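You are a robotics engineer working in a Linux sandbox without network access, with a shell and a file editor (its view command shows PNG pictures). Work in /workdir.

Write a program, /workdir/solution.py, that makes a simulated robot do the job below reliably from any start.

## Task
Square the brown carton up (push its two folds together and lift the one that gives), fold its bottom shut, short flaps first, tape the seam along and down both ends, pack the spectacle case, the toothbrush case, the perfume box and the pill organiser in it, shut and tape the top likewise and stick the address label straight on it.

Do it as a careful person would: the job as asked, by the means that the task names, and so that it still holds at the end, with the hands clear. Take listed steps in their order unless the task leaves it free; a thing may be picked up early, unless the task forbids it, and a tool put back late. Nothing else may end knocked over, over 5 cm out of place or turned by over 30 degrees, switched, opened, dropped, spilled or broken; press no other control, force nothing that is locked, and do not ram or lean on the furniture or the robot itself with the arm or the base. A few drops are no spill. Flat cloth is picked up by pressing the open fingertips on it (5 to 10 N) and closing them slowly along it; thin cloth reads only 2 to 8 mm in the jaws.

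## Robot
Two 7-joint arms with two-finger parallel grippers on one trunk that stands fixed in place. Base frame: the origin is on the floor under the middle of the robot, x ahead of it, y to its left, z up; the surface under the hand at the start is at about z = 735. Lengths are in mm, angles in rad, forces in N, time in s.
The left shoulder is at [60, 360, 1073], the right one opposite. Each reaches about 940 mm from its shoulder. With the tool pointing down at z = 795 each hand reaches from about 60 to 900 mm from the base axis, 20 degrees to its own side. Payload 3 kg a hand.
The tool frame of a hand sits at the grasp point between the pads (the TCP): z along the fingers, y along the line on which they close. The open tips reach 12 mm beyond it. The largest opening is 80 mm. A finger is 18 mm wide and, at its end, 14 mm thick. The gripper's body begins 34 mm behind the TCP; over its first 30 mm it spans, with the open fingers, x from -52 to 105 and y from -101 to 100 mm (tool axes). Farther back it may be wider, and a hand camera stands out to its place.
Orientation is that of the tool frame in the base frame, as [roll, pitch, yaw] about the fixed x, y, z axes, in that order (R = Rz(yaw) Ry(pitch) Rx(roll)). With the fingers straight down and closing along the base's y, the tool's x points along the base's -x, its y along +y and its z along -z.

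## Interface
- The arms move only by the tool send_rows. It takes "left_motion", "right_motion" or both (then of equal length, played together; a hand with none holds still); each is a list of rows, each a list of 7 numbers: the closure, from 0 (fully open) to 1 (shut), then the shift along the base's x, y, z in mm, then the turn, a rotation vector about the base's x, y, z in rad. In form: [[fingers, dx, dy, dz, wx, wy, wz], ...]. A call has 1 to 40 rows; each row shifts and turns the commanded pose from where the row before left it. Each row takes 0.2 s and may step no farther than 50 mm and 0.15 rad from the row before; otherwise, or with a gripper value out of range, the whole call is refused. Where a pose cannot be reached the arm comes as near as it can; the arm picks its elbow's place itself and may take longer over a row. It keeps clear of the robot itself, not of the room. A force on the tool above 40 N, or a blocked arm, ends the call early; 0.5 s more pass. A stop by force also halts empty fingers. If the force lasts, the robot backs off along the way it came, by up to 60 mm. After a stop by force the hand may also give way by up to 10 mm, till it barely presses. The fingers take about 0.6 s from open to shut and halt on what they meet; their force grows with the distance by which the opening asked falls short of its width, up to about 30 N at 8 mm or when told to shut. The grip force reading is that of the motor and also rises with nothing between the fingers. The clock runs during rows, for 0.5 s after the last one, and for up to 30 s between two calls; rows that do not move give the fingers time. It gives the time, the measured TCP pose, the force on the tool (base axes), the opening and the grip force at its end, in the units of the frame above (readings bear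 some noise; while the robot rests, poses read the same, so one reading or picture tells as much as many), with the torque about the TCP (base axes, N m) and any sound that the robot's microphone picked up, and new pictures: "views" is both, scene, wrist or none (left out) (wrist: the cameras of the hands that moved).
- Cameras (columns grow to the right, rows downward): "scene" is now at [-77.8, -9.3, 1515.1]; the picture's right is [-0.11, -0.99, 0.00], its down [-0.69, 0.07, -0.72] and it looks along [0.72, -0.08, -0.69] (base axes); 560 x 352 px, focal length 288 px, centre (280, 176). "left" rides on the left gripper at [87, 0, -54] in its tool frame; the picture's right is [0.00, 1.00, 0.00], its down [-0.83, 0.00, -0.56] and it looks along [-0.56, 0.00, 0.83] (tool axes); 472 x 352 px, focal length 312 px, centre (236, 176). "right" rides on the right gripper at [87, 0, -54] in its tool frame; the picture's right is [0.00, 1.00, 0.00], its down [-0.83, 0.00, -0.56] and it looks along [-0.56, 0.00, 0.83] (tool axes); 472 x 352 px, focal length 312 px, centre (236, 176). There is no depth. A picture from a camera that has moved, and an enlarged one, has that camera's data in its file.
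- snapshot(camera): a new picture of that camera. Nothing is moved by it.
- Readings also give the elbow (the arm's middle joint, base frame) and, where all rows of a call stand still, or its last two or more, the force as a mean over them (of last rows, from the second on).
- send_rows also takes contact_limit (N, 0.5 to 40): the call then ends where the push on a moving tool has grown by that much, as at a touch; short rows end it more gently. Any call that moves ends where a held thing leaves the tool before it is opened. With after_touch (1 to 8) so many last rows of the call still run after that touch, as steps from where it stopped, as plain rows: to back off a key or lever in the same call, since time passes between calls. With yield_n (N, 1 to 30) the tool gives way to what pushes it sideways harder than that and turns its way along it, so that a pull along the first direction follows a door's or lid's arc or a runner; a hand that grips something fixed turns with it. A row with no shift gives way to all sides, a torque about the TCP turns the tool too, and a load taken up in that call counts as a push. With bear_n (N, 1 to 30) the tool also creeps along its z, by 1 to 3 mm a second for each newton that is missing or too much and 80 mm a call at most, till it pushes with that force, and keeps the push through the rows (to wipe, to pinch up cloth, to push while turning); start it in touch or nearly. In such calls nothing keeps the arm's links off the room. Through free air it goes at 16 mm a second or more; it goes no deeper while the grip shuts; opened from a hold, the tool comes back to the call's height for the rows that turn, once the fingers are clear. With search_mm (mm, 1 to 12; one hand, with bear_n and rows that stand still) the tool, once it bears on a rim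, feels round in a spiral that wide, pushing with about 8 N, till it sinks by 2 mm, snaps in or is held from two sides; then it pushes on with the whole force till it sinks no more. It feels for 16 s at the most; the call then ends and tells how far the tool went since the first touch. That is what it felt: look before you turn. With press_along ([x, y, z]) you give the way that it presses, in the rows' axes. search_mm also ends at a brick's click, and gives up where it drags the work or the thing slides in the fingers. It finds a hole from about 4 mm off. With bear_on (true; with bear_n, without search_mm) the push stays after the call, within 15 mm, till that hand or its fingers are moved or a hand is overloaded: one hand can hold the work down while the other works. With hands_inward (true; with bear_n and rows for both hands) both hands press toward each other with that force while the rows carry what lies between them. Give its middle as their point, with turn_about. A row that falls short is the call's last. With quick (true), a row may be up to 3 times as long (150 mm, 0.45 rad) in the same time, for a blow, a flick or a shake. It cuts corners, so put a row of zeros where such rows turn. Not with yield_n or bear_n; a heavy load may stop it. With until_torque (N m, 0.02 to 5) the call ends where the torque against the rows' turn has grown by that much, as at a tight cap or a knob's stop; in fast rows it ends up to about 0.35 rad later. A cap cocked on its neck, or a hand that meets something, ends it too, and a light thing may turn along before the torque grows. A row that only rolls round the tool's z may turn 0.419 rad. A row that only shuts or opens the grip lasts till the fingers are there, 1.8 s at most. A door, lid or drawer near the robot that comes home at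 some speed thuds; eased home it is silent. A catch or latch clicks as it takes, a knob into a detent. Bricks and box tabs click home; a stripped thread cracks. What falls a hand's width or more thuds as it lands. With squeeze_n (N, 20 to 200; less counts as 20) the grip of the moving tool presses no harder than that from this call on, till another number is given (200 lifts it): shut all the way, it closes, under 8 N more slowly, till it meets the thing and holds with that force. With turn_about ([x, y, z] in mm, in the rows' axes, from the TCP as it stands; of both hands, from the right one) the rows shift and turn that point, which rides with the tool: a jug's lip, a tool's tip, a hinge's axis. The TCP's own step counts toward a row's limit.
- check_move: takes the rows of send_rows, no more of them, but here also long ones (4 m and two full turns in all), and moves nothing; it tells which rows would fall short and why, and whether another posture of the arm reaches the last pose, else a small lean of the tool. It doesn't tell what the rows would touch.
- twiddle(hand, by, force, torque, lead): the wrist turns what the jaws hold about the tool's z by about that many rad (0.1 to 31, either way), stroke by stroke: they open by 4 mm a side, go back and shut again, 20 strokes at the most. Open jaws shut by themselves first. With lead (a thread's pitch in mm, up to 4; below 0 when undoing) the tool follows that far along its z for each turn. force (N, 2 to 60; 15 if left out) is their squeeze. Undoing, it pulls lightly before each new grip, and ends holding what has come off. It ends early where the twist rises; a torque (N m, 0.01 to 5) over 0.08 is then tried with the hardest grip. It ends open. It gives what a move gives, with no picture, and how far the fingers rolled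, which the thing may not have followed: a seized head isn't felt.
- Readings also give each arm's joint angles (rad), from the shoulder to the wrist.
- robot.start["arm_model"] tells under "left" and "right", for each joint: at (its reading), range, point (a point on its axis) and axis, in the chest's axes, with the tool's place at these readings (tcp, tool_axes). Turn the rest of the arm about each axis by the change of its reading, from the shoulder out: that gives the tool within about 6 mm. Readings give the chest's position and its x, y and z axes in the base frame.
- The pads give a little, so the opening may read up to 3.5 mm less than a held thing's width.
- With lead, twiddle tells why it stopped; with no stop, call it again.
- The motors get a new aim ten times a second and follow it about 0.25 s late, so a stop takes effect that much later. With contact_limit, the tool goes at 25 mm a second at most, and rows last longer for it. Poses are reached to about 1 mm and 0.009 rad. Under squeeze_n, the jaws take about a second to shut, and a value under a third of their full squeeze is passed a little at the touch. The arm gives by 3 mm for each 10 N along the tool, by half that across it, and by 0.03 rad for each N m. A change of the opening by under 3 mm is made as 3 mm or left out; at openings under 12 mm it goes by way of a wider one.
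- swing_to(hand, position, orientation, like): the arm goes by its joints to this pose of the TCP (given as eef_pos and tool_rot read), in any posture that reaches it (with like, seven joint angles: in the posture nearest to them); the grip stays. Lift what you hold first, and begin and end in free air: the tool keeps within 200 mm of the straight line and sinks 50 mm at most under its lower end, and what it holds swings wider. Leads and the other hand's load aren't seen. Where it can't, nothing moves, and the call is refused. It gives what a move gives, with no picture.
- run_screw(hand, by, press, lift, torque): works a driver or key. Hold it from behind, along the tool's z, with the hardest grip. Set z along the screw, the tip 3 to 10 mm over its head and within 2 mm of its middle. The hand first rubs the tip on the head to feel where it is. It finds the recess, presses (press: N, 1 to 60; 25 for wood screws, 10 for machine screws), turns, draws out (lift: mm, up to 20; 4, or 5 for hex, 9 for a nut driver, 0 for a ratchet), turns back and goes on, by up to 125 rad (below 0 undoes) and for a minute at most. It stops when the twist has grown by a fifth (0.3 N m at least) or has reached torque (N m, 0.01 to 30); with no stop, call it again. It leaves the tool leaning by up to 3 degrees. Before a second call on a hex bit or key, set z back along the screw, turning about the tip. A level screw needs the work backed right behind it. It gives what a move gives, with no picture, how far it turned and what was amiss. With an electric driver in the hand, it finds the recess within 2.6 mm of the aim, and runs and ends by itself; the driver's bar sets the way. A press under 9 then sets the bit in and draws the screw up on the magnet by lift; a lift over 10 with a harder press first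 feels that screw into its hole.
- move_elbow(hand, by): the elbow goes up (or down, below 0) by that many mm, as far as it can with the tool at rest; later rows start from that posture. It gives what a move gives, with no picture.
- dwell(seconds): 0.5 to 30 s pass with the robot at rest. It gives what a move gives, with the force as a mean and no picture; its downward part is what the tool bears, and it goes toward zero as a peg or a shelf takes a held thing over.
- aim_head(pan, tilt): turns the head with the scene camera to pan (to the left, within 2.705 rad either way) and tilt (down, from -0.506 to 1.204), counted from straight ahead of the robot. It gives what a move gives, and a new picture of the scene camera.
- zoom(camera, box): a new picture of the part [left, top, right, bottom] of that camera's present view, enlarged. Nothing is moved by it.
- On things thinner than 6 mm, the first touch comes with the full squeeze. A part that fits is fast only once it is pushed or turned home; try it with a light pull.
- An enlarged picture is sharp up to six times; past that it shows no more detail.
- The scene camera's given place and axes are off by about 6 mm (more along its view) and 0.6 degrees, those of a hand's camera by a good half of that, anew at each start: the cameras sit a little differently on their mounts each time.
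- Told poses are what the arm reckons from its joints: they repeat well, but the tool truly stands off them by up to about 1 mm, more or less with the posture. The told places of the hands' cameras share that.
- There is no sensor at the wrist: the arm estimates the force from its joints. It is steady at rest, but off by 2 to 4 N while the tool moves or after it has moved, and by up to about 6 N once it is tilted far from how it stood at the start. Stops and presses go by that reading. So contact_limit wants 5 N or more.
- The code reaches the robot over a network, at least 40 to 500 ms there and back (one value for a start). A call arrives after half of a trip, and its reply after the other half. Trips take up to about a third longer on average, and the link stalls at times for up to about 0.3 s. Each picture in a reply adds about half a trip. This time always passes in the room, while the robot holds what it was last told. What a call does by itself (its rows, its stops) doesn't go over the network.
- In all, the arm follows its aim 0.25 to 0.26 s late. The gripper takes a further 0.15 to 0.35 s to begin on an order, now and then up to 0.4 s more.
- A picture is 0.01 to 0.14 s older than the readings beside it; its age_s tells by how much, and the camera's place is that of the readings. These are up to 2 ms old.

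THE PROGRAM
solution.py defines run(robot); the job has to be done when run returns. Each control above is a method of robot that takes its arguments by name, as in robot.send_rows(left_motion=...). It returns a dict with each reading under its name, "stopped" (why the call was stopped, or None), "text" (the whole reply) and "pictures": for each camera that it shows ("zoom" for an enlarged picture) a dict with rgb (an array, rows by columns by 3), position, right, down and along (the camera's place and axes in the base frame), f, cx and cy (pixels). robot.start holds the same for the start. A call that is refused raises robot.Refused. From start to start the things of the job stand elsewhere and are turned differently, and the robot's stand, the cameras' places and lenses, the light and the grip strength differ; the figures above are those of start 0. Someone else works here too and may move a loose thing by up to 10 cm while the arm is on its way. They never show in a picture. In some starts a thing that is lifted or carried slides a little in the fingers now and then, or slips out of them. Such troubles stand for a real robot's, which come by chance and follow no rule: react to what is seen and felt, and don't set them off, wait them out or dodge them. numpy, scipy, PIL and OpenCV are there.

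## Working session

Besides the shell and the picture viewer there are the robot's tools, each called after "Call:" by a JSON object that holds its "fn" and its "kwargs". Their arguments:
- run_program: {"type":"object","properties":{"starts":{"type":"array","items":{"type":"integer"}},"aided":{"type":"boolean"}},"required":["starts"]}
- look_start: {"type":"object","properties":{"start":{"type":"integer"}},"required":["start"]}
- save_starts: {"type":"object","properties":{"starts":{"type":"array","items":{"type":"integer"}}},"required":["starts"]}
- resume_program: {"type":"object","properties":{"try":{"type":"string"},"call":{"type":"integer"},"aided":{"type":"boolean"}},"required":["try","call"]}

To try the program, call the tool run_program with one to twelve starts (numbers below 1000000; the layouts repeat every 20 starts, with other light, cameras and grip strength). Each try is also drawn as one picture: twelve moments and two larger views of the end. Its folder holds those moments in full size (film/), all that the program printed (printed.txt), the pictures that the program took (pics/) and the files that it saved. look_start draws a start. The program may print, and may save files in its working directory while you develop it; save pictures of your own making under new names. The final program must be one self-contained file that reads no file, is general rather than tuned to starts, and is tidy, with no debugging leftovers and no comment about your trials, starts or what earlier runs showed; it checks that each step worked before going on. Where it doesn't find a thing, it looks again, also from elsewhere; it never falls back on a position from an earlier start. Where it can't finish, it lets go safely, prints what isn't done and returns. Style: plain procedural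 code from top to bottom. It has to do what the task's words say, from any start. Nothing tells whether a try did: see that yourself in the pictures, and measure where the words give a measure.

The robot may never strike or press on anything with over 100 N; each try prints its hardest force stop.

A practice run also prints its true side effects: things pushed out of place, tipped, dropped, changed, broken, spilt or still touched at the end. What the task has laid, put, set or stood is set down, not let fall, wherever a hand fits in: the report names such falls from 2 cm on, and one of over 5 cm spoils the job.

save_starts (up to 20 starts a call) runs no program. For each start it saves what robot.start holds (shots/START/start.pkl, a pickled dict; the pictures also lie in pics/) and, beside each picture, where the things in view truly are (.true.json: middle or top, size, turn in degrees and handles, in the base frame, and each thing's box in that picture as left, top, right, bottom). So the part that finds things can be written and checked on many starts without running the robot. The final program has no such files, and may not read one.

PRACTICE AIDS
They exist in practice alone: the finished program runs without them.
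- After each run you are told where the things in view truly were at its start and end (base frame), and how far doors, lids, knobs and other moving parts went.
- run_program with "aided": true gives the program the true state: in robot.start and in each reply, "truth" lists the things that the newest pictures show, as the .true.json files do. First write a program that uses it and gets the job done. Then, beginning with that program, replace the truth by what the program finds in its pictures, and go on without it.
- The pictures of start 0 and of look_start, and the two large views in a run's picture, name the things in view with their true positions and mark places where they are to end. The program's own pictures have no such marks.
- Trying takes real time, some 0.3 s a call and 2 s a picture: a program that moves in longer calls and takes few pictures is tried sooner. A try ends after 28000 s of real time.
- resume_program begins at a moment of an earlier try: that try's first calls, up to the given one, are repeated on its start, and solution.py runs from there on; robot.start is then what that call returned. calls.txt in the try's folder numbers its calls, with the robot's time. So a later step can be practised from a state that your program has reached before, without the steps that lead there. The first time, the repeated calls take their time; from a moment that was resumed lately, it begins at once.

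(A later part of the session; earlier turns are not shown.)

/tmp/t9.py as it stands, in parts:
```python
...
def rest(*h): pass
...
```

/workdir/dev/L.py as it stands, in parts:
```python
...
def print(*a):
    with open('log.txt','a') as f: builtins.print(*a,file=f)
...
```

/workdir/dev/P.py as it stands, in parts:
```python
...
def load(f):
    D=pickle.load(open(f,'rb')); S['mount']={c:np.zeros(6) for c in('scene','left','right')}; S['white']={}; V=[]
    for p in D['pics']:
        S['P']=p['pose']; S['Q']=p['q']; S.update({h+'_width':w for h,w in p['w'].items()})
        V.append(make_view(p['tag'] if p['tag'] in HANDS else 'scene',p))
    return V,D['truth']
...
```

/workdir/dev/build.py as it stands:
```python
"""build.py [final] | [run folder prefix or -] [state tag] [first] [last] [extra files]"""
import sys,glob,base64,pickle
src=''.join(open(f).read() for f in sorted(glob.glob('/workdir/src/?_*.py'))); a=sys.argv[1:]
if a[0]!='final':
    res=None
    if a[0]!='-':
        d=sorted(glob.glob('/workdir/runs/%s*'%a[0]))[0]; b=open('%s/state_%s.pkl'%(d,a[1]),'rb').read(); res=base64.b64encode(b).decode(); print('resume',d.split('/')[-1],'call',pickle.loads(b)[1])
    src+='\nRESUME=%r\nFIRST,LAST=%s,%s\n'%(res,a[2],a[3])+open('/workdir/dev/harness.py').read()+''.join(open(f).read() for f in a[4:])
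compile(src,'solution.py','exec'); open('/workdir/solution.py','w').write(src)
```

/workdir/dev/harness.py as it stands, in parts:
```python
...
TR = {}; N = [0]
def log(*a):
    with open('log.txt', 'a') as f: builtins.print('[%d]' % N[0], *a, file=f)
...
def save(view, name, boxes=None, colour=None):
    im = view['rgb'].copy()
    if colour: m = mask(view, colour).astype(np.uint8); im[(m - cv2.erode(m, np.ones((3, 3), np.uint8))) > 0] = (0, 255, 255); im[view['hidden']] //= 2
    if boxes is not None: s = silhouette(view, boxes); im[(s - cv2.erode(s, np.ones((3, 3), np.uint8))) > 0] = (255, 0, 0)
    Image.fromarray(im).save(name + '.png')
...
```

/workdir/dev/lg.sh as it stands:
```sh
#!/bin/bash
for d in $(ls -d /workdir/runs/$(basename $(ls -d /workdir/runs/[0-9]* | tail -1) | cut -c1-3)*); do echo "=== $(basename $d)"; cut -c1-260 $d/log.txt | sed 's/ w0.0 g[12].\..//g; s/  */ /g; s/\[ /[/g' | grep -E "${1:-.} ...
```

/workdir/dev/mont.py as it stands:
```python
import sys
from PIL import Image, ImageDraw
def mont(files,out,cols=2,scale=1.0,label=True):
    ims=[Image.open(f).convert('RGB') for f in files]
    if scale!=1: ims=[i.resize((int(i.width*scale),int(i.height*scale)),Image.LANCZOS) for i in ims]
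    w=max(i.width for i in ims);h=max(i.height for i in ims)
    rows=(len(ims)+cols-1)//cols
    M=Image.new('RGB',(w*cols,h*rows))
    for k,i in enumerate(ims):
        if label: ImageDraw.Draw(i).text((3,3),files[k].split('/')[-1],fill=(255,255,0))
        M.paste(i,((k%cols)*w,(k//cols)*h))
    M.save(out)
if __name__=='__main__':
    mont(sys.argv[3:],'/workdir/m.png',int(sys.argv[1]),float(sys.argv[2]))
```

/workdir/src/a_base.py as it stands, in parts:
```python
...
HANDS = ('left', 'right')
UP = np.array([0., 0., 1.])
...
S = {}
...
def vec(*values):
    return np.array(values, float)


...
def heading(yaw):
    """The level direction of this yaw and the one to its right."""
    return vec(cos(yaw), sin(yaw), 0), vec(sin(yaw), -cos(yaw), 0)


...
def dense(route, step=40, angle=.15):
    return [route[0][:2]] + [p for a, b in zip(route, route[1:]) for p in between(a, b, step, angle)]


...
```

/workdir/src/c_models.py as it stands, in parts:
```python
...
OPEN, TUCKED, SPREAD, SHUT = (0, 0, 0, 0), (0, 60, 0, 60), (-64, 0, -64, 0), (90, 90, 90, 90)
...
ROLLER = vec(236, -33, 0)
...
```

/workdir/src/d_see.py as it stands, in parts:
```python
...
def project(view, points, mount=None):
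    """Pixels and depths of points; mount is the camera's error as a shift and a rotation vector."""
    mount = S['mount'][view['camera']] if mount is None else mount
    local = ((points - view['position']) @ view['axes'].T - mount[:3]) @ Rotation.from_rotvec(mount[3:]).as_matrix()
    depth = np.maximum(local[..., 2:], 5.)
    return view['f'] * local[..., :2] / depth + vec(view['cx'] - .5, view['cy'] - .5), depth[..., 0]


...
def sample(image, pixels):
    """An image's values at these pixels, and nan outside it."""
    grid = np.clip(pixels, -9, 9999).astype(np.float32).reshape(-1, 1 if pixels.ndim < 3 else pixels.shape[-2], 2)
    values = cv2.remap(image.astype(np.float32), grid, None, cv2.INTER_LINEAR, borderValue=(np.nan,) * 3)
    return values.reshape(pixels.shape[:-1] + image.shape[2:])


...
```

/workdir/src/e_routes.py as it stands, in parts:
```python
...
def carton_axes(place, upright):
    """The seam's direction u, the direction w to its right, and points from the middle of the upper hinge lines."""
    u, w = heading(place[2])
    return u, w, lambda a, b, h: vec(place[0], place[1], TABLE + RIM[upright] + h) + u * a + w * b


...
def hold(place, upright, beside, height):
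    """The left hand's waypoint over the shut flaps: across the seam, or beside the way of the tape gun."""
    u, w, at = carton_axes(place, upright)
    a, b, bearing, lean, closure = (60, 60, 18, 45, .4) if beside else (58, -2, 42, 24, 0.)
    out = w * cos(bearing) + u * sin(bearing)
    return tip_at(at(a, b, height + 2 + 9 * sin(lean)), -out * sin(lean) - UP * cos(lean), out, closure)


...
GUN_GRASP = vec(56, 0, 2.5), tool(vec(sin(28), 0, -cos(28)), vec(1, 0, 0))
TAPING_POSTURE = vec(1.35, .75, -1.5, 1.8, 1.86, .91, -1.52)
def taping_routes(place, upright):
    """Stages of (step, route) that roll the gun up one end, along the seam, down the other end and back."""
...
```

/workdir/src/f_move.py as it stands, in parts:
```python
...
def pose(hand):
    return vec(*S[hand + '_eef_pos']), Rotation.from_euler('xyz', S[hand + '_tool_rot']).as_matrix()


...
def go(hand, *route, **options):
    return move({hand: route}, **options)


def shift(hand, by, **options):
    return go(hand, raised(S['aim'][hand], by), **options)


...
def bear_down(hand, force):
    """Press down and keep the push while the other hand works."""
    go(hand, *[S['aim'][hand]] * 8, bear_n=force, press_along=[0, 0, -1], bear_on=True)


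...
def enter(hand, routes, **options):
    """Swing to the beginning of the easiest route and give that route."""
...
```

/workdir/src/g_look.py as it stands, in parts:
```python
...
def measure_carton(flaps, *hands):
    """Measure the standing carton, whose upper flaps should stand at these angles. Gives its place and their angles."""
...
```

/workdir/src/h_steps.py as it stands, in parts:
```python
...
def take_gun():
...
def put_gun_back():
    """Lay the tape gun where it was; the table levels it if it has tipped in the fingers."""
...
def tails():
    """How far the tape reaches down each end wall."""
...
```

Call:
{"fn": "resume_program", "kwargs": {"try": "077_start0", "call": 324, "aided": true}}

```text
start 0: the program ran to its end; ended at 746 s after 55 calls; force stops 0; side effects: none; picture: runs/079_start0/film.png
truly, at the start (base frame, mm): brown carton middle [703.0, -30.0, 737.0], turned -99.0 degrees; spectacle case middle [616.0, 215.0, 752.0], turned -89.0 degrees; brown carton inside top [659.0, -24.0, 823.0], turned -99.0 degrees; toothbrush case middle [669.0, -424.0, 748.0], turned -88.0 degrees; perfume box middle [706.0, 298.0, 753.0], turned -166.0 degrees; pill organiser middle [606.0, -430.0, 746.0], turned 81.0 degrees; address label middle [848.0, 165.0, 810.0], turned -89.0 degrees; brown carton back bottom flap middle [585.0, -184.0, 747.0], turned to 0.0 degrees (shut 90.0, open 0.0); brown carton back wall middle [678.0, -198.0, 747.0], turned to 178.0 degrees (shut 90.0, open 0.0); brown carton back top flap middle [770.0, -212.0, 747.0], turned to 0.0 degrees (shut 90.0, open 0.0); brown carton front bottom flap middle [610.0, -16.0, 737.0], turned to 0.0 degrees (shut 90.0, open 0.0); brown carton left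 bottom flap middle [619.0, 18.0, 744.0], turned to 0.0 degrees (shut 90.0, open 0.0); label feeder middle [874.0, 165.0, 772.0], turned -89.0 degrees; brown carton left wall middle [708.0, 4.0, 744.0], turned to 2.0 degrees (shut 90.0, open 0.0); brown carton front top flap middle [796.0, -44.0, 737.0], turned to 0.0 degrees (shut 90.0, open 0.0); brown carton left top flap middle [797.0, -9.0, 744.0], turned to 0.0 degrees (shut 90.0, open 0.0)
truly, at the end (base frame, mm): brown carton middle [757.0, -46.0, 787.0], turned -53.0 degrees; toothbrush case middle [671.0, -479.0, 748.0], turned -99.0 degrees; address label middle [848.0, 165.0, 810.0], turned -89.0 degrees
truly, parts that move: brown carton back bottom flap turns from 90 (shut) to 0 (open) degrees: 0 at the start, 0 to 90.3 on the way, 90 at the end; brown carton back wall turns from 90 (shut) to 0 (open) degrees: 178 at the start, 90.1 to 178 on the way, 90.2 at the end; brown carton back top flap turns from 90 (shut) to 0 (open) degrees: 0 at the start, -69.2 to 90.3 on the way, 88.9 at the end; brown carton front bottom flap turns from 90 (shut) to 0 (open) degrees: 0 at the start, 0 to 90.2 on the way, 90 at the end; brown carton left bottom flap turns from 90 (shut) to 0 (open) degrees: 0 at the start, 0 to 90 on the way, 89.7 at the end; brown carton left wall turns from 90 (shut) to 0 (open) degrees: 2 at the start, 2 to 89.9 on the way, 89.8 at the end; brown carton front top flap turns from 90 (shut) to 0 (open) degrees: 0 at the start, -70.6 to 90.3 on the way, 90 at the end; brown carton left top flap turns from 90 (shut) to 0 (open) degrees: 0 at the start, 0 to 93.1 on the way, 89.7 at the end
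```

```bash
cd /workdir && cut -c1-200 runs/077_start0/log.txt | sed -n 1,60p | grep -v plan; dev/lg.sh; sed -n '252,272p' runs/077_start0/calls.txt | cut -c1-200
```

```text
[192] ## turn
[193] carton [686.5 -87.9 128.8  92.2  90.   89.3  90.    0.9] err [-0.9 -0.5 -0.2] [0.84] 
[208] carton [671.3 -62.4  59.9   0.4   1.   -2.5   0.3  -1.1] err [-2.6  0.2 -0.1] [0.96] 
[208] == mark 7 t=396
[208] ## spread
[209] carton [671.3 -62.3  59.9   0.5   1.1  -2.5   0.2  -1.1] err [-2.6  0.3 -0.1] [0.96] 
[218] carton [667.9 -62.   59.8 -57.1   0.4 -60.2   1.3  -1.2] err [-2.9 -0.4 -0.2] [0.92] 
[218] == mark 8 t=423
[218] ## spectacle case
[219] carton [668.  -61.9  59.8 -57.1   0.5 -60.3   1.3  -1.1] err [-2.8 -0.3 -0.2] [0.92] 
[223] spectacle case ('left',) [612.9 215.3  91.5] err [-3.1  0.3  0.5] [0.76, 0.76]
[235] == mark 9 t=458
[235] ## perfume box
[236] carton [661.3 -61.   58.2 -57.2   0.3 -59.8   1.1  -1.2] err [-3.1 -0.9  0.2] [0.92] 
[240] perfume box ('left',) [705.4 297.9  14.1] err [-0.6 -0.1  0.1] [0.89, 0.89]
[252] == mark 10 t=488
[252] ## toothbrush case
[253] carton [661.3 -60.9  58.2 -57.1   0.4 -60.2   1.   -1.2] err [-3.1 -0.8  0.2] [0.92] 
[257] toothbrush case ('right',) [ 715.  -464.5   91.6] err [-1.  -0.5  0.6] [0.75, 0.75]
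[266]    send_rows stopped in row 8 (right hand): touch
[269] == mark 11 t=517
[269] ## pill organiser
[270] carton [661.2 -60.8  58.2 -57.    0.4 -60.2   1.   -1.2] err [-3.2 -0.8  0.2] [0.92] 
[274] pill organiser ('right',) [ 605.  -431.9   81.1] err [-1.  -1.9  0.1] [0.89, 0.89]
[283]    send_rows stopped in row 10 (right hand): touch
[286] == mark 12 t=548
[286] ## fold
[287] carton [661.2 -60.9  58.2 -57.    0.4 -60.2   0.9  -1.2] err [-3.2 -0.8  0.2] [0.92] 
[296] carton [683.7 -93.  125.8 -57.2   1.7 -59.6  -0.1   1. ] err [-4.1  1.  -0.2] [0.88] 
[317] carton [683.8 -99.8 127.1  93.9  90.   90.   90.    1.9] err [-2.9 -0.6  0.1] [0.95] ba=84.8 fr=84.6 le=89.4
[324] carton [683.1 -98.7 127.   89.8  90.   90.   90.    1.3] err [-3.6  0.5  0. ] [0.88] ba=90.3 fr=90.3 le=90 ri=90
[324] == mark 13 t=641
[324] ## tape
[328] tape gun ('right',) [ 799.5 -432.4  -79. ] err [ 0.5 -1.4  1. ] [0.67, 0.67]
[332] hub 52136 0.007 true tcp [57.   0.3  3.1] dir [93.1 17.5 -0. ] grip 30.1 F [-1.9, 2.0, 6.4]
[337] hub 51777 0.020 true tcp [59.   1.1  3.4] dir [93.4 17.3 -0.6] grip 30.1 F [-1.3, -1.8, -2.8]
[344] hub 51167 0.027 true tcp [58.7 -0.3  4.1] dir [93.9 16.9  0.4] grip 30.5 F [-1.0, -1.3, -3.8]
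[351] hub 50697 0.039 true tcp [58.7 -1.   4. ] dir [93.8 16.7  0.1] grip 30.2 F [-4.6, 3.0, -2.4]
[353] hub 50966 0.035 true tcp [58.5 -1.6  3.9] dir [93.8 16.6  0.2] grip 29.7 F [-1.1, 1.0, -2.7]
[356]    swing_to heard: thud | stopped (right hand): the held thing left the tool; the commanded pose is now the measured one
[356] FAILED RuntimeError('a swing was stopped: stopped (right hand): the held thing left the tool; the commanded pose is now the measured one') [('tape', 1282), ('put_gun_back', 1257), ('enter', 813)
[356]  l p[730.7  16.  903. ] F[-0.5 -3.3 -6.6] w47.9 g0.0 r p[ 799.6 -456.1 1044.4] F[ 0.1  0.1 -0.2] w0.0 g23.1 heard: thud | stopped (right hand): the held thing left the tool; the commanded pose i
=== 079_start0
[324] ## tape
[328] tape gun ('right',) [799.5 -432.3 -79. ] err [0.5 -1.3 1. ] [0.66, 0.22]
[332] hub 52182 0.012 true tcp [57.1 0. 2. ] dir [94.1 17.1 -0. ] grip 30.0 F [0.8, 0.7, -0.9]
[334] plan right 17.1 [1. 0.9 -1.5 1.7 2. 1.3 -1.4]
[339] hub 51681 0.020 true tcp [59.2 0.1 2.3] dir [93.4 17.3 -0.7] grip 30.1 F [-1.4, -1.9, -1.9]
[346] hub 51390 0.019 true tcp [58.3 0.1 3.3] dir [93.9 17.2 0.1] grip 30.4 F [-2.1, -0.7, -2.1]
[353] hub 51146 0.037 true tcp [58.4 -1.1 3. ] dir [93.1 16.7 -0. ] grip 29.3 F [-3.5, 3.2, -3.7]
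[355] hub 51249 0.035 true tcp [58.3 -1.5 2.8] dir [93.8 16.8 0.4] grip 29.9 F [-1.9, -0.4, -3.0]
[362] hub 51536 0.015 true tcp [56.3 0.4 2. ] dir [93.1 17.1 -0.3] grip 30.2 F [0.1, 1.3, -3.6]
[368] tape gun ('right',) [799.8 -432.8 -78.2] err [0.8 -1.8 0.8] [0.64, 0.64]
[371] carton [683.4 -98.2 127.2 88.7 90. 90. 90. 1.3] err [-4.4 0. 0.2] [0.89] 
[371] == mark 14 t=731
[371] ## tails
[379] == mark 15 t=746
252 488.7 s swing_to
253 488.9 s zoom
254 491.9 s swing_to
255 493.3 s send_rows
256 493.5 s zoom
257 493.7 s snapshot
258 495.4 s send_rows
259 497.9 s send_rows
260 499.9 s send_rows
261 501.6 s send_rows
262 503.1 s send_rows
263 506.4 s swing_to
264 507.2 s send_rows
265 509.3 s send_rows
266 511.6 s send_rows
267 512.9 s send_rows
268 515.2 s send_rows
269 517.8 s swing_to
270 518.0 s zoom
271 521.3 s swing_to
272 522.7 s send_rows
```

View /workdir/runs/079_start0/film.png

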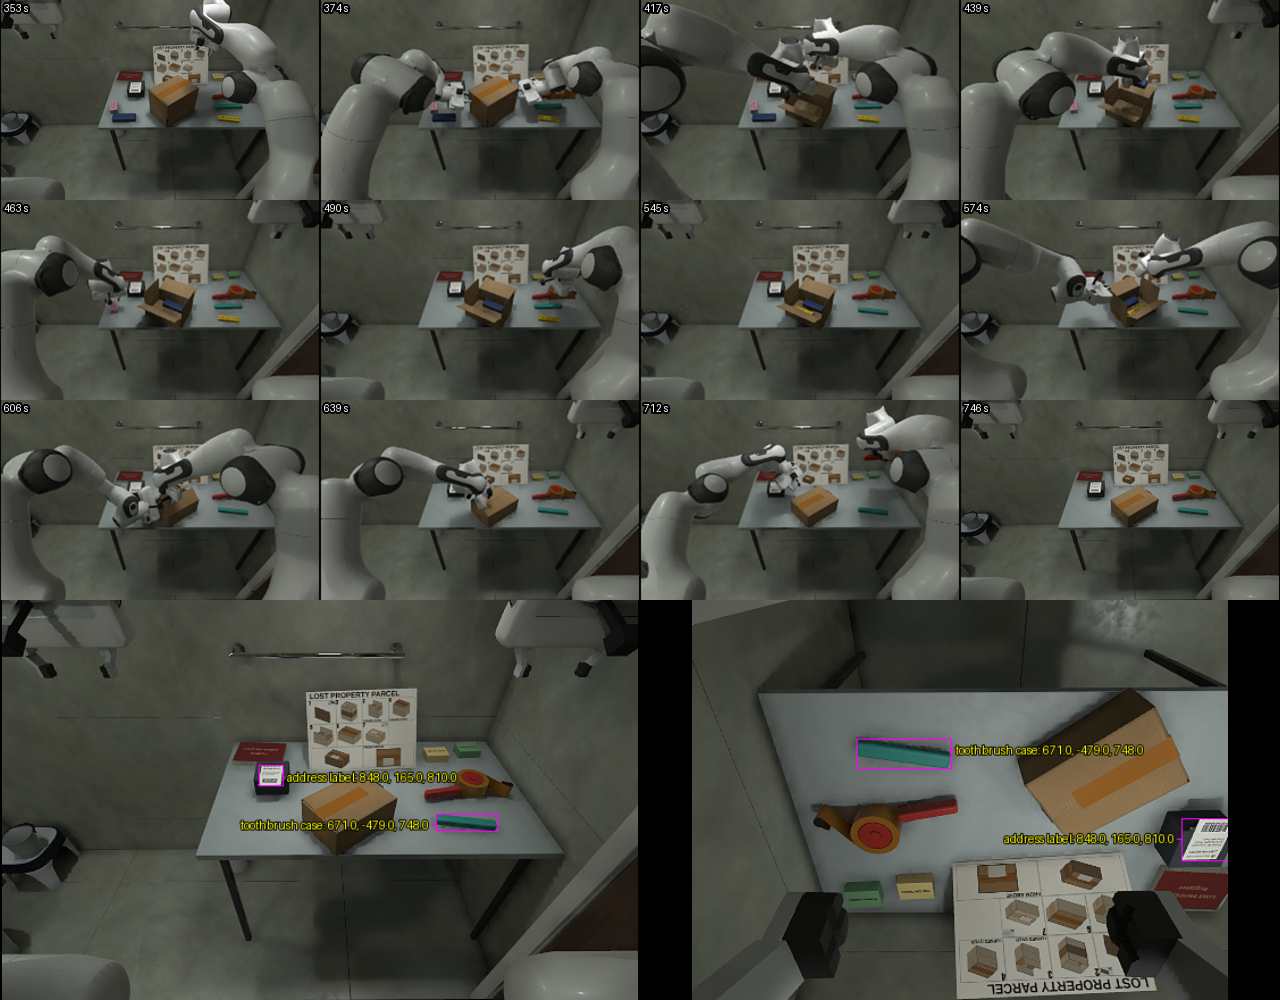

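```bash
cd /workdir && d=runs/077_start0; e=runs/079_start0; ls $d/film $e/film | head -40; ls $d/pics | tail -30; python3 dev/mont.py 3 1 $d/f257_0.png $d/f257_1.png $d/f270_0.png $d/f274_0.png $d/f274_1.png $d/f287_0.png $e/f371_0.png $e/tails1.png $d/f193_0.png
```

```text
runs/077_start0/film:
00_250s.png
01_282s.png
02_300s.png
03_332s.png
04_372s.png
05_417s.png
06_441s.png
07_492s.png
08_546s.png
09_609s.png
10_642s.png
11_714s.png

runs/079_start0/film:
00_353s.png
01_374s.png
02_417s.png
03_439s.png
04_463s.png
05_490s.png
06_545s.png
07_574s.png
08_606s.png
09_639s.png
10_712s.png
11_746s.png
304_right.json
304_right.png
317_zoom.json
317_zoom.png
321_zoom.json
321_zoom.png
322_right.json
322_right.png
336_zoom.json
336_zoom.png
345_zoom.json
345_zoom.png
368_zoom.json
368_zoom.png
376_zoom.json
376_zoom.png
379_zoom.json
379_zoom.png
380_right.json
380_right.png
384_right.json
384_right.png
389_right.json
389_right.png
397_right.json
397_right.png
404_right.json
404_right.png
406_right.json
406_right.png
```

View /workdir/m.png

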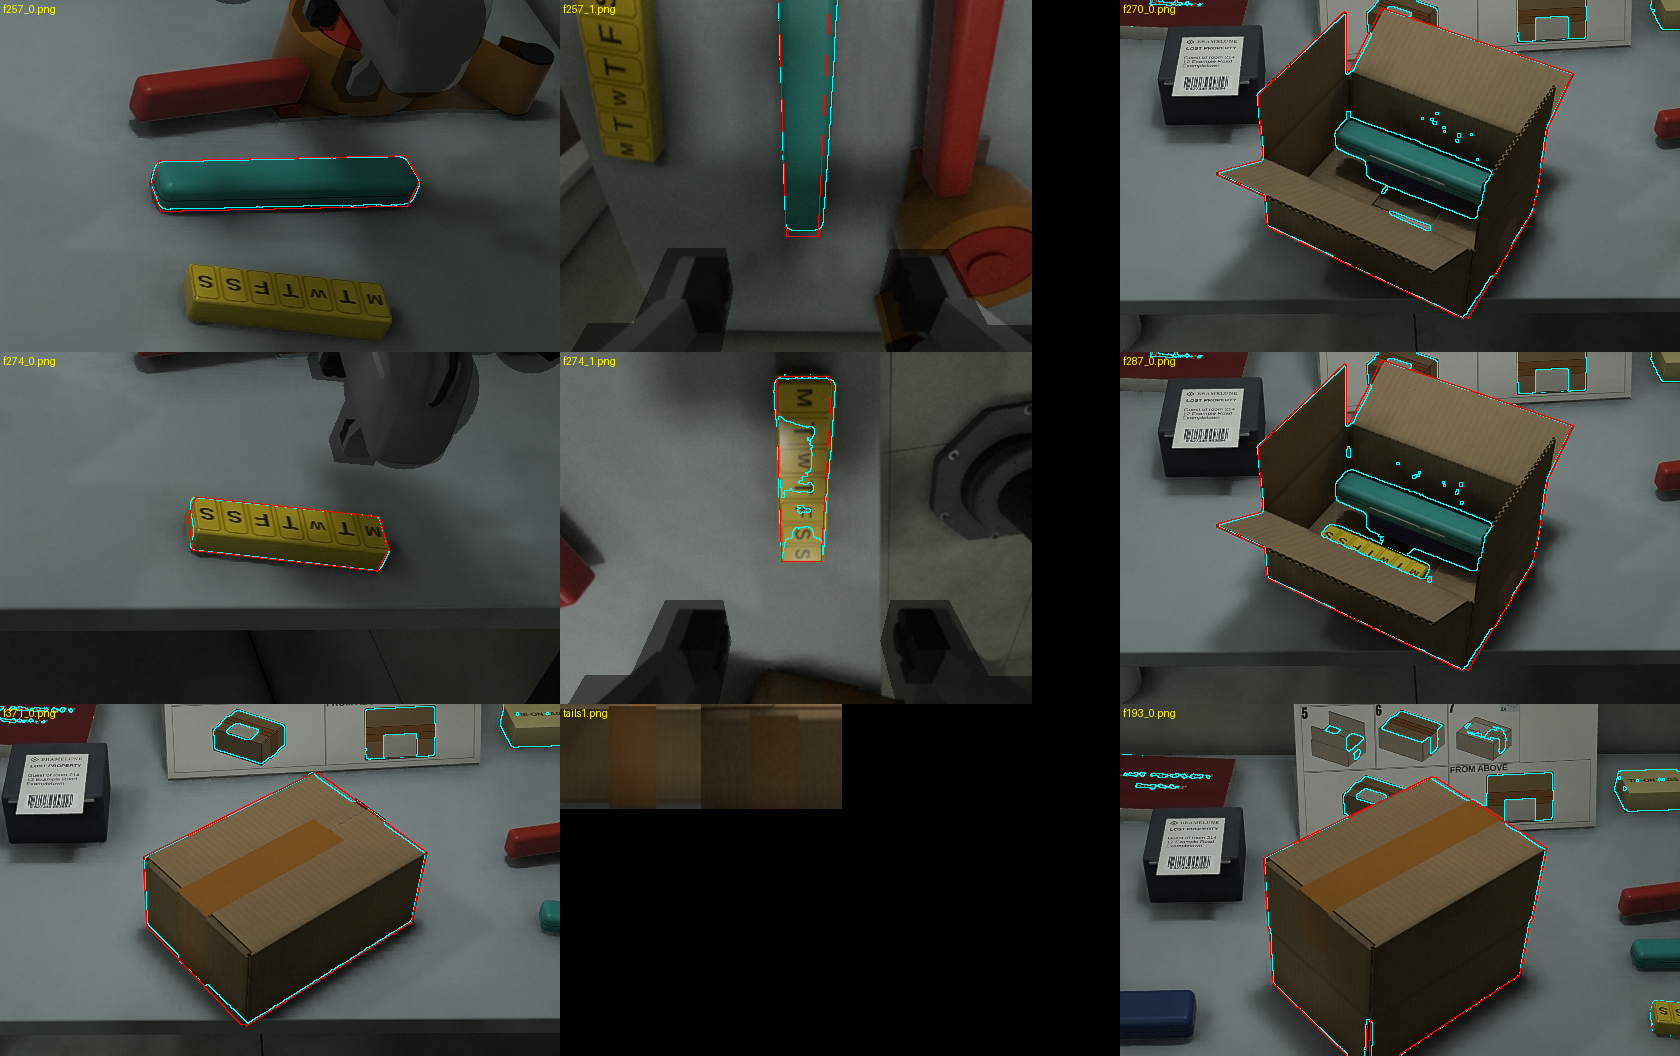

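```bash
cd /workdir && python3 - <<'E'
from PIL import Image
a=Image.open('runs/077_start0/film.png'); print(a.size); a.crop((0,600,1280,1000)).save('m.png')
E
sed -n '333,358p' runs/077_start0/calls.txt | cut -c1-150 | tr '\n' ';'; ls dev /tmp/*.py | tr '\n' ' '
```

```text
(1280, 1000)
333 656.3 s send_rows;334 659.3 s send_rows;335 663.8 s swing_to;336 664.7 s send_rows;337 664.8 s snapshot;338 665.8 s send_rows;339 668.9 s send_rows;340 670.0 s send_rows;341 674.8 s send_rows;342 678.2 s send_rows;343 681.5 s send_rows;344 681.7 s snapshot;345 683.2 s send_rows;346 685.0 s send_rows;347 687.3 s send_rows;348 693.0 s send_rows;349 697.5 s send_rows;350 700.9 s send_rows;351 701.1 s snapshot;352 703.8 s send_rows;353 704.0 s snapshot;354 708.8 s send_rows;355 709.8 s send_rows;356 713.5 s swing_to;/tmp/a.py /tmp/col.py /tmp/g1.py /tmp/t1.py /tmp/t10.py /tmp/t11.py /tmp/t12.py /tmp/t13.py /tmp/t14.py /tmp/t2.py /tmp/t3.py /tmp/t4.py /tmp/t5.py /tmp/t6.py /tmp/t7.py /tmp/t8.py /tmp/t9.py /tmp/x1.py  dev: L.py L2.py P.py build.py e1.py e10.py e11.py e12.py e13.py e14.py e15.py e16.py e17.py e18.py e19.py e2.py e20.py e21.py e22.py e23.py e24.py e25.py e26.py e27.py e28.py e29.py e3.py e30.py e31.py e32.py e33.py e34.py e35.py e36.py e37.py e38.py e39.py e4.py e40.py e41.py e42.py e43.py e44.py e5.py e6.py e7.py e8.py e9.py fake.py harness.py kin.py last.sh lay.py lg.sh lib0.py lib1.py lib2.py lib3.py lib4.py lib5.py lib6.py mk.sh mont.py vt.py 
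```

View /workdir/m.png

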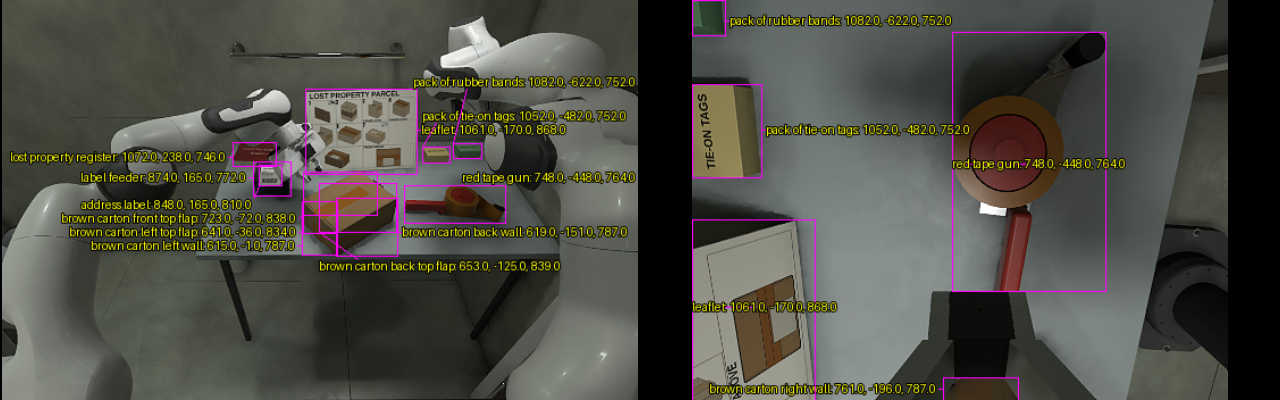

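```bash
cd /workdir && cat > /tmp/x2.py <<'E'
def extra_step():
    upright, place = S['upright'], S['place']['carton']
    u,w,at=carton_axes(place,upright)
    stages = taping_routes(place, upright)
    take_gun()
    enter('right', [[way for _, ways in stages for way in ways]], like=TAPING_POSTURE)
    def rep():
        p,R=pose('right'); r=p+R@GUN_GRASP[1].T@(ROLLER-GUN_GRASP[0])-at(0,0,0); F=vec(*S['right_contact_force'])-F0; T=vec(*S['right_ft_torque'])-T0
        ap,aR=S['aim']['right']; ar=ap+aR@GUN_GRASP[1].T@(ROLLER-GUN_GRASP[0])-at(0,0,0)
        log('aim a %.0f h %.0f  roller a %.1f h %.1f  Fu %.1f Fz %.1f T %.2f'%(ar@u,ar[2],r@u,r[2],F@u,F[2],T@w))
    for i, (step, ways) in enumerate(stages):
        if i == 6:
            shift('left', 35 * UP, step=15)
            go('left', hold(place, upright, True, 35), hold(place, upright, True, 3), step=25)
            bear_down('left', 18)
        if 2<=i<=8:
            for p in dense([S['aim']['right']]+ways,22,9)[1:]:
                go('right',p,step=step,angle=.06); rep()
        else: go('right', *ways, step=step, angle=.06)
        if i==1: F0=vec(*S['right_contact_force']); T0=vec(*S['right_ft_torque'])
    log({k:(v['centre'],v.get('now')) for k,v in TR.items() if 'top flap' in k})
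    shift('left', 60 * UP + 40 * heading(place[2])[1])
    put_gun_back(); rest('left'); measure_carton(SHUT); tails()
E
python3 dev/build.py 077 13 13 13 /tmp/x2.py
```

```text
resume 077_start0 call 324
```

Call:
{"fn": "resume_program", "kwargs": {"try": "077_start0", "call": 324, "aided": true}}

```text
start 0: the program ran to its end; ended at 771 s after 81 calls; force stops 0; side effects: none; picture: runs/080_start0/film.png
truly, at the start (base frame, mm): brown carton middle [703.0, -30.0, 737.0], turned -99.0 degrees; spectacle case middle [616.0, 215.0, 752.0], turned -89.0 degrees; brown carton inside top [659.0, -24.0, 823.0], turned -99.0 degrees; toothbrush case middle [669.0, -424.0, 748.0], turned -88.0 degrees; perfume box middle [706.0, 298.0, 753.0], turned -166.0 degrees; pill organiser middle [606.0, -430.0, 746.0], turned 81.0 degrees; address label middle [848.0, 165.0, 810.0], turned -89.0 degrees; brown carton back bottom flap middle [585.0, -184.0, 747.0], turned to 0.0 degrees (shut 90.0, open 0.0); brown carton back wall middle [678.0, -198.0, 747.0], turned to 178.0 degrees (shut 90.0, open 0.0); brown carton back top flap middle [770.0, -212.0, 747.0], turned to 0.0 degrees (shut 90.0, open 0.0); brown carton front bottom flap middle [610.0, -16.0, 737.0], turned to 0.0 degrees (shut 90.0, open 0.0); brown carton left bottom flap middle [619.0, 18.0, 744.0], turned to 0.0 degrees (shut 90.0, open 0.0); label feeder middle [874.0, 165.0, 772.0], turned -89.0 degrees; brown carton left wall middle [708.0, 4.0, 744.0], turned to 2.0 degrees (shut 90.0, open 0.0); brown carton front top flap middle [796.0, -44.0, 737.0], turned to 0.0 degrees (shut 90.0, open 0.0); brown carton left top flap middle [797.0, -9.0, 744.0], turned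 to 0.0 degrees (shut 90.0, open 0.0)
truly, at the end (base frame, mm): brown carton middle [757.0, -46.0, 787.0], turned -53.0 degrees; toothbrush case middle [671.0, -479.0, 748.0], turned -99.0 degrees; address label middle [848.0, 165.0, 810.0], turned -89.0 degrees
truly, parts that move: brown carton back bottom flap turns from 90 (shut) to 0 (open) degrees: 0 at the start, 0 to 0 on the way, 0 at the end; brown carton back wall turns from 90 (shut) to 0 (open) degrees: 178 at the start, 90.2 to 178 on the way, 90.2 at the end; brown carton back top flap turns from 90 (shut) to 0 (open) degrees: 0 at the start, 0 to 90.3 on the way, 90.2 at the end; brown carton front bottom flap turns from 90 (shut) to 0 (open) degrees: 0 at the start, 0 to 0 on the way, 0 at the end; brown carton left bottom flap turns from 90 (shut) to 0 (open) degrees: 0 at the start, 0 to 89.7 on the way, 89.7 at the end; brown carton left wall turns from 90 (shut) to 0 (open) degrees: 2 at the start, 2 to 89.8 on the way, 89.8 at the end; brown carton front top flap turns from 90 (shut) to 0 (open) degrees: 0 at the start, 0 to 90.3 on the way, 90.3 at the end; brown carton left top flap turns from 90 (shut) to 0 (open) degrees: 0 at the start, 0 to 90 on the way, 90 at the end
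```

```bash
cd /workdir && dev/lg.sh
```

```text
=== 080_start0
[328] tape gun ('right',) [799.6 -432.3 -79.1] err [0.6 -1.3 0.9] [0.66, 0.66]
[332] hub 51591 0.016 true tcp [56.8 0.1 2.8] dir [94. 17.4 0.2] grip 30.2 F [-0.1, -0.2, -0.7]
[334] plan right 17.1 [1. 0.9 -1.5 1.7 2. 1.3 -1.4]
[339] aim a -140 h -66 roller a -139.7 h -66.1 Fu -1.4 Fz -0.8 T 0.05
[340] aim a -126 h -62 roller a -132.7 h -63.0 Fu -6.3 Fz 0.1 T -0.81
[341] aim a -125 h -48 roller a -131.0 h -50.5 Fu -6.5 Fz -2.1 T -0.83
[342] aim a -124 h -35 roller a -130.0 h -36.7 Fu -5.9 Fz -0.8 T -0.90
[343] aim a -124 h -19 roller a -129.5 h -21.3 Fu -6.4 Fz -1.3 T -0.69
[344] aim a -123 h -3 roller a -128.8 h -5.2 Fu -6.5 Fz -1.4 T -0.91
[345] aim a -127 h 14 roller a -125.4 h 14.3 Fu -0.5 Fz -0.6 T -0.02
[346] aim a -121 h 18 roller a -120.0 h 19.7 Fu -0.6 Fz -0.5 T -0.00
[347] aim a -111 h 16 roller a -109.4 h 15.8 Fu -1.6 Fz -0.9 T -0.01
[348] aim a -105 h 13 roller a -104.7 h 13.9 Fu -0.5 Fz -1.1 T -0.07
[349] aim a -100 h 11 roller a -98.5 h 11.4 Fu -1.1 Fz -0.9 T 0.03
[350] aim a -91 h 9 roller a -90.1 h 9.7 Fu -1.3 Fz -1.7 T 0.07
[351] aim a -83 h 9 roller a -81.6 h 9.4 Fu -1.9 Fz 0.6 T 0.18
[352] aim a -75 h 8 roller a -73.2 h 9.3 Fu -0.7 Fz -0.1 T 0.06
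[353] aim a -67 h 9 roller a -66.5 h 9.3 Fu -0.6 Fz -0.7 T 0.09
[354] aim a -60 h 11 roller a -58.6 h 11.5 Fu -1.2 Fz -1.3 T 0.18
[358] aim a -45 h 10 roller a -43.4 h 10.9 Fu -1.7 Fz -0.1 T 0.24
[359] aim a -30 h 10 roller a -28.8 h 10.7 Fu -1.0 Fz -0.2 T 0.09
[360] aim a -15 h 10 roller a -13.0 h 10.3 Fu -1.1 Fz 0.3 T 0.20
[361] aim a 0 h 9 roller a 0.4 h 10.1 Fu -0.7 Fz 0.0 T 0.15
[362] aim a 15 h 10 roller a 16.7 h 10.3 Fu -2.2 Fz -0.8 T 0.19
[363] aim a 30 h 10 roller a 31.8 h 10.7 Fu 0.3 Fz -1.2 T 0.12
[364] aim a 45 h 10 roller a 46.6 h 11.1 Fu -1.4 Fz -0.4 T 0.24
[365] aim a 60 h 11 roller a 61.0 h 11.9 Fu 0.4 Fz -0.4 T 0.12
[366] aim a 68 h 9 roller a 69.4 h 9.9 Fu -0.8 Fz 0.2 T 0.28
[367] aim a 76 h 8 roller a 76.7 h 9.5 Fu 0.1 Fz 5.1 T 0.12
[368] aim a 84 h 7 roller a 83.3 h 9.4 Fu -0.8 Fz 4.6 T -0.22
[369] aim a 92 h 8 roller a 92.1 h 9.4 Fu -0.7 Fz 3.6 T -0.07
[370] aim a 101 h 9 roller a 102.0 h 9.5 Fu -1.3 Fz 4.9 T -0.00
[371] aim a 110 h 11 roller a 112.6 h 9.6 Fu -1.2 Fz -0.8 T 0.24
[372] aim a 114 h 11 roller a 114.8 h 10.4 Fu -0.1 Fz -1.1 T 0.21
[373] aim a 117 h 11 roller a 119.0 h 11.2 Fu -0.7 Fz -0.8 T 0.28
[374] aim a 122 h 12 roller a 122.8 h 13.0 Fu -0.2 Fz -1.7 T 0.28
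[375] aim a 127 h 11 roller a 128.7 h 10.7 Fu -0.4 Fz -1.3 T 0.33
[376] aim a 132 h 10 roller a 133.2 h 9.6 Fu -0.4 Fz -0.7 T 0.31
[377] aim a 137 h 2 roller a 138.2 h 2.1 Fu -0.2 Fz -0.5 T 0.29
[378] aim a 136 h -7 roller a 136.7 h -6.6 Fu 0.3 Fz -1.0 T 0.21
[379] aim a 127 h -10 roller a 131.1 h -11.4 Fu 2.5 Fz -1.0 T 0.55
[380] aim a 125 h -30 roller a 130.4 h -31.9 Fu 4.8 Fz -0.9 T 0.65
[381] aim a 124 h -46 roller a 129.8 h -48.2 Fu 4.5 Fz -1.3 T 0.86
[382] aim a 123 h -62 roller a 128.9 h -64.4 Fu 5.6 Fz -1.7 T 0.93
[384] {'brown carton left top flap': ([640.0, -36.0, 834.0], 90.0), 'brown carton back top flap': ([653.0, -125.0, 838.0], 90.2), 'brown carton front top flap': ([722.0, -72.0, 838.0], 90.3), 'brown carton right top flap': ([735.0, -161.0, 834.0], 90.0)}
[388] hub 50019 0.032 true tcp [56.2 0.4 2. ] dir [94. 17.5 -0.8] grip 30.0 F [0.2, -0.2, -4.0]
[394] tape gun ('right',) [799.6 -432.5 -78.5] err [0.6 -1.5 0.5] [0.66, 0.66]
[397] carton [683.3 -98. 127.2 90.8 90. 90. 90. 1.3] err [-4.4 0.2 0.2] [0.89] 
```

```bash
cd /workdir && e=runs/080_start0; ls $e/pics | tail -8 | tr '\n' ' '; python3 dev/mont.py 3 1 $e/f397_0.png $(ls $e/pics/*left.png | tail -1) $(ls $e/pics/*right.png | tail -1)  $(ls runs/079_start0/pics/*left.png | tail -1) $(ls runs/079_start0/pics/*right.png | tail -1) $e/f328_1.png; grep -n "bear_n" dev/e*.py dev/lib*.py | cut -c1-190 | tail -22
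```

```text
451_right.json 451_right.png 455_zoom.json 455_zoom.png 458_left.json 458_left.png 462_right.json 462_right.png dev/e22.py:5:    path({'left':[(None,None)]*8},bear_n=18,press_along=[0,0,-1],bear_on=True); show('bear'); flaps()
dev/lib0.py:55:    for h in way: S['cmd'][h]=pose(h) if (r['stopped'] or 'bear_n' in k or 'yield_n' in k) else cur[h]
dev/lib2.py:39:def bear(h,n=18): return path({h:[(None,None)]*8},bear_n=n,press_along=[0,0,-1],bear_on=True)
```

View /workdir/m.png

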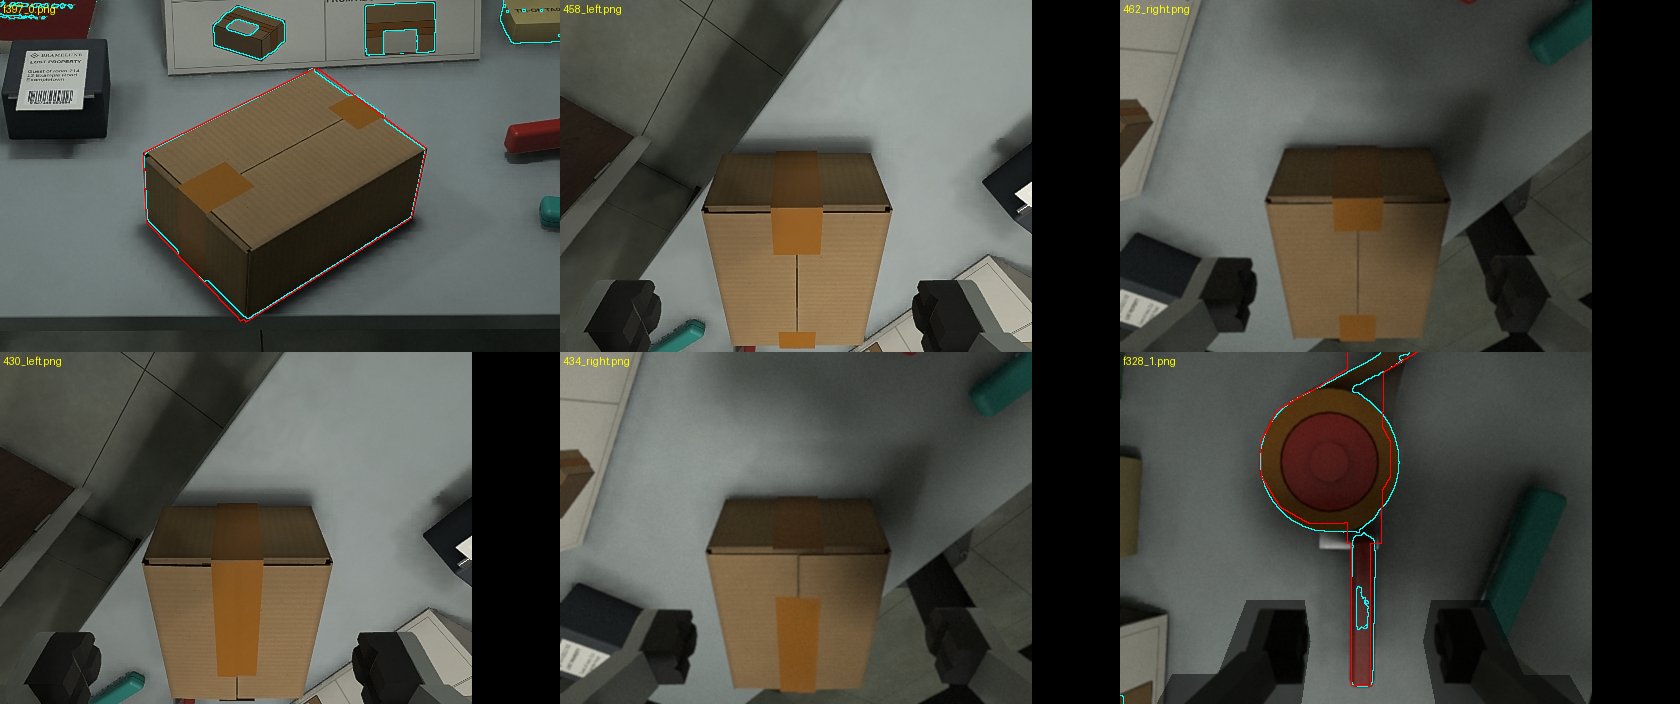

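```bash
cd /workdir && cat > /tmp/t15.py <<'E'
import glob,json,pickle,sys
src=''.join(open(f).read() for f in sorted(glob.glob('/workdir/src/[a-h]_*.py'))); exec(src)
from PIL import Image
np.set_printoptions(precision=2, suppress=True, linewidth=220)
for run,st in (('079_start0',14),('080_start0',None),('075_start0',6)):
    d='/workdir/runs/'+run
    S.update(pickle.load(open(d+'/state_%d.pkl'%st,'rb'))[0]) if st else None
    u,w,at=carton_axes(S['place']['carton'],S['upright'])
    for hand,end in zip(HANDS,(1,-1)):
        f=sorted(glob.glob(d+'/pics/*_%s.png'%hand))[-1]; j=json.load(open(f[:-3]+'json'))
        if run[:3]=='079' and hand=='left': print(j)
        j=j.get('camera',j) if isinstance(j.get('camera'),dict) else j
        view=dict(rgb=np.array(Image.open(f).convert('RGB')),camera=hand,position=vec(*j['position']),axes=np.array([j[k] for k in('right','down','along')]),f=j['f'],cx=j['cx'],cy=j['cy'])
        line=[(a,2) for a in range(0,116,10)]+[(123.5,h) for h in range(-12,-70,-8)]
        pts=np.array([[at(end*a,b,h) for b in np.arange(-60,61,2)] for a,h in line])
        rgb=sample(cv2.GaussianBlur(view['rgb'].astype(np.float32),(0,0),1),project(view,pts)[0])
        red=np.log((rgb[...,0]+3)/(rgb[...,2]+3)); b=np.abs(np.arange(-60,61,2))
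        print(run,hand,np.median(red[:,b<17],1)-np.median(red[:,b>33],1))
E
python3 /tmp/t15.py
```

```text
{'position': [497.5, 147.0, 1063.6], 'right': [0.7977, 0.6031, -0.0055], 'down': [0.5025, -0.6596, 0.559], 'along': [0.3335, -0.4486, -0.8292], 'f': 312.1, 'cx': 236.0, 'cy': 176.0, 'age_s': 0.04}
079_start0 left [0.87 0.87 0.85 0.86 0.84 0.84 0.83 0.81 0.8  0.78 0.76 0.74 0.35 0.37 0.36 0.34 0.33 0.32 0.39 0.43]
079_start0 right [ 0.82  0.83  0.85  0.84  0.83  0.82  0.72  0.02 -0.02 -0.01 -0.01 -0.    0.36  0.31  0.32  0.3   0.27  0.25  0.23  0.21]
080_start0 left [-0.01 -0.01 -0.01 -0.01 -0.01 -0.01  0.25  0.81  0.78  0.77  0.74  0.72  0.35  0.35  0.35  0.34  0.32  0.31  0.38  0.41]
080_start0 right [-0.01 -0.   -0.01 -0.02 -0.01 -0.01 -0.01 -0.01 -0.02  0.53  0.79  0.79  0.36  0.34  0.31  0.3   0.26  0.27  0.24  0.21]
075_start0 left [ 0.85  0.85  0.84  0.82  0.81  0.8   0.79  0.77  0.74  0.73  0.7   0.68  0.45  0.45  0.42  0.44  0.39  0.4   0.03 -0.  ]
075_start0 right [0.83 0.82 0.83 0.84 0.84 0.83 0.83 0.83 0.82 0.82 0.81 0.8  0.27 0.3  0.28 0.28 0.31 0.29 0.24 0.02]
```

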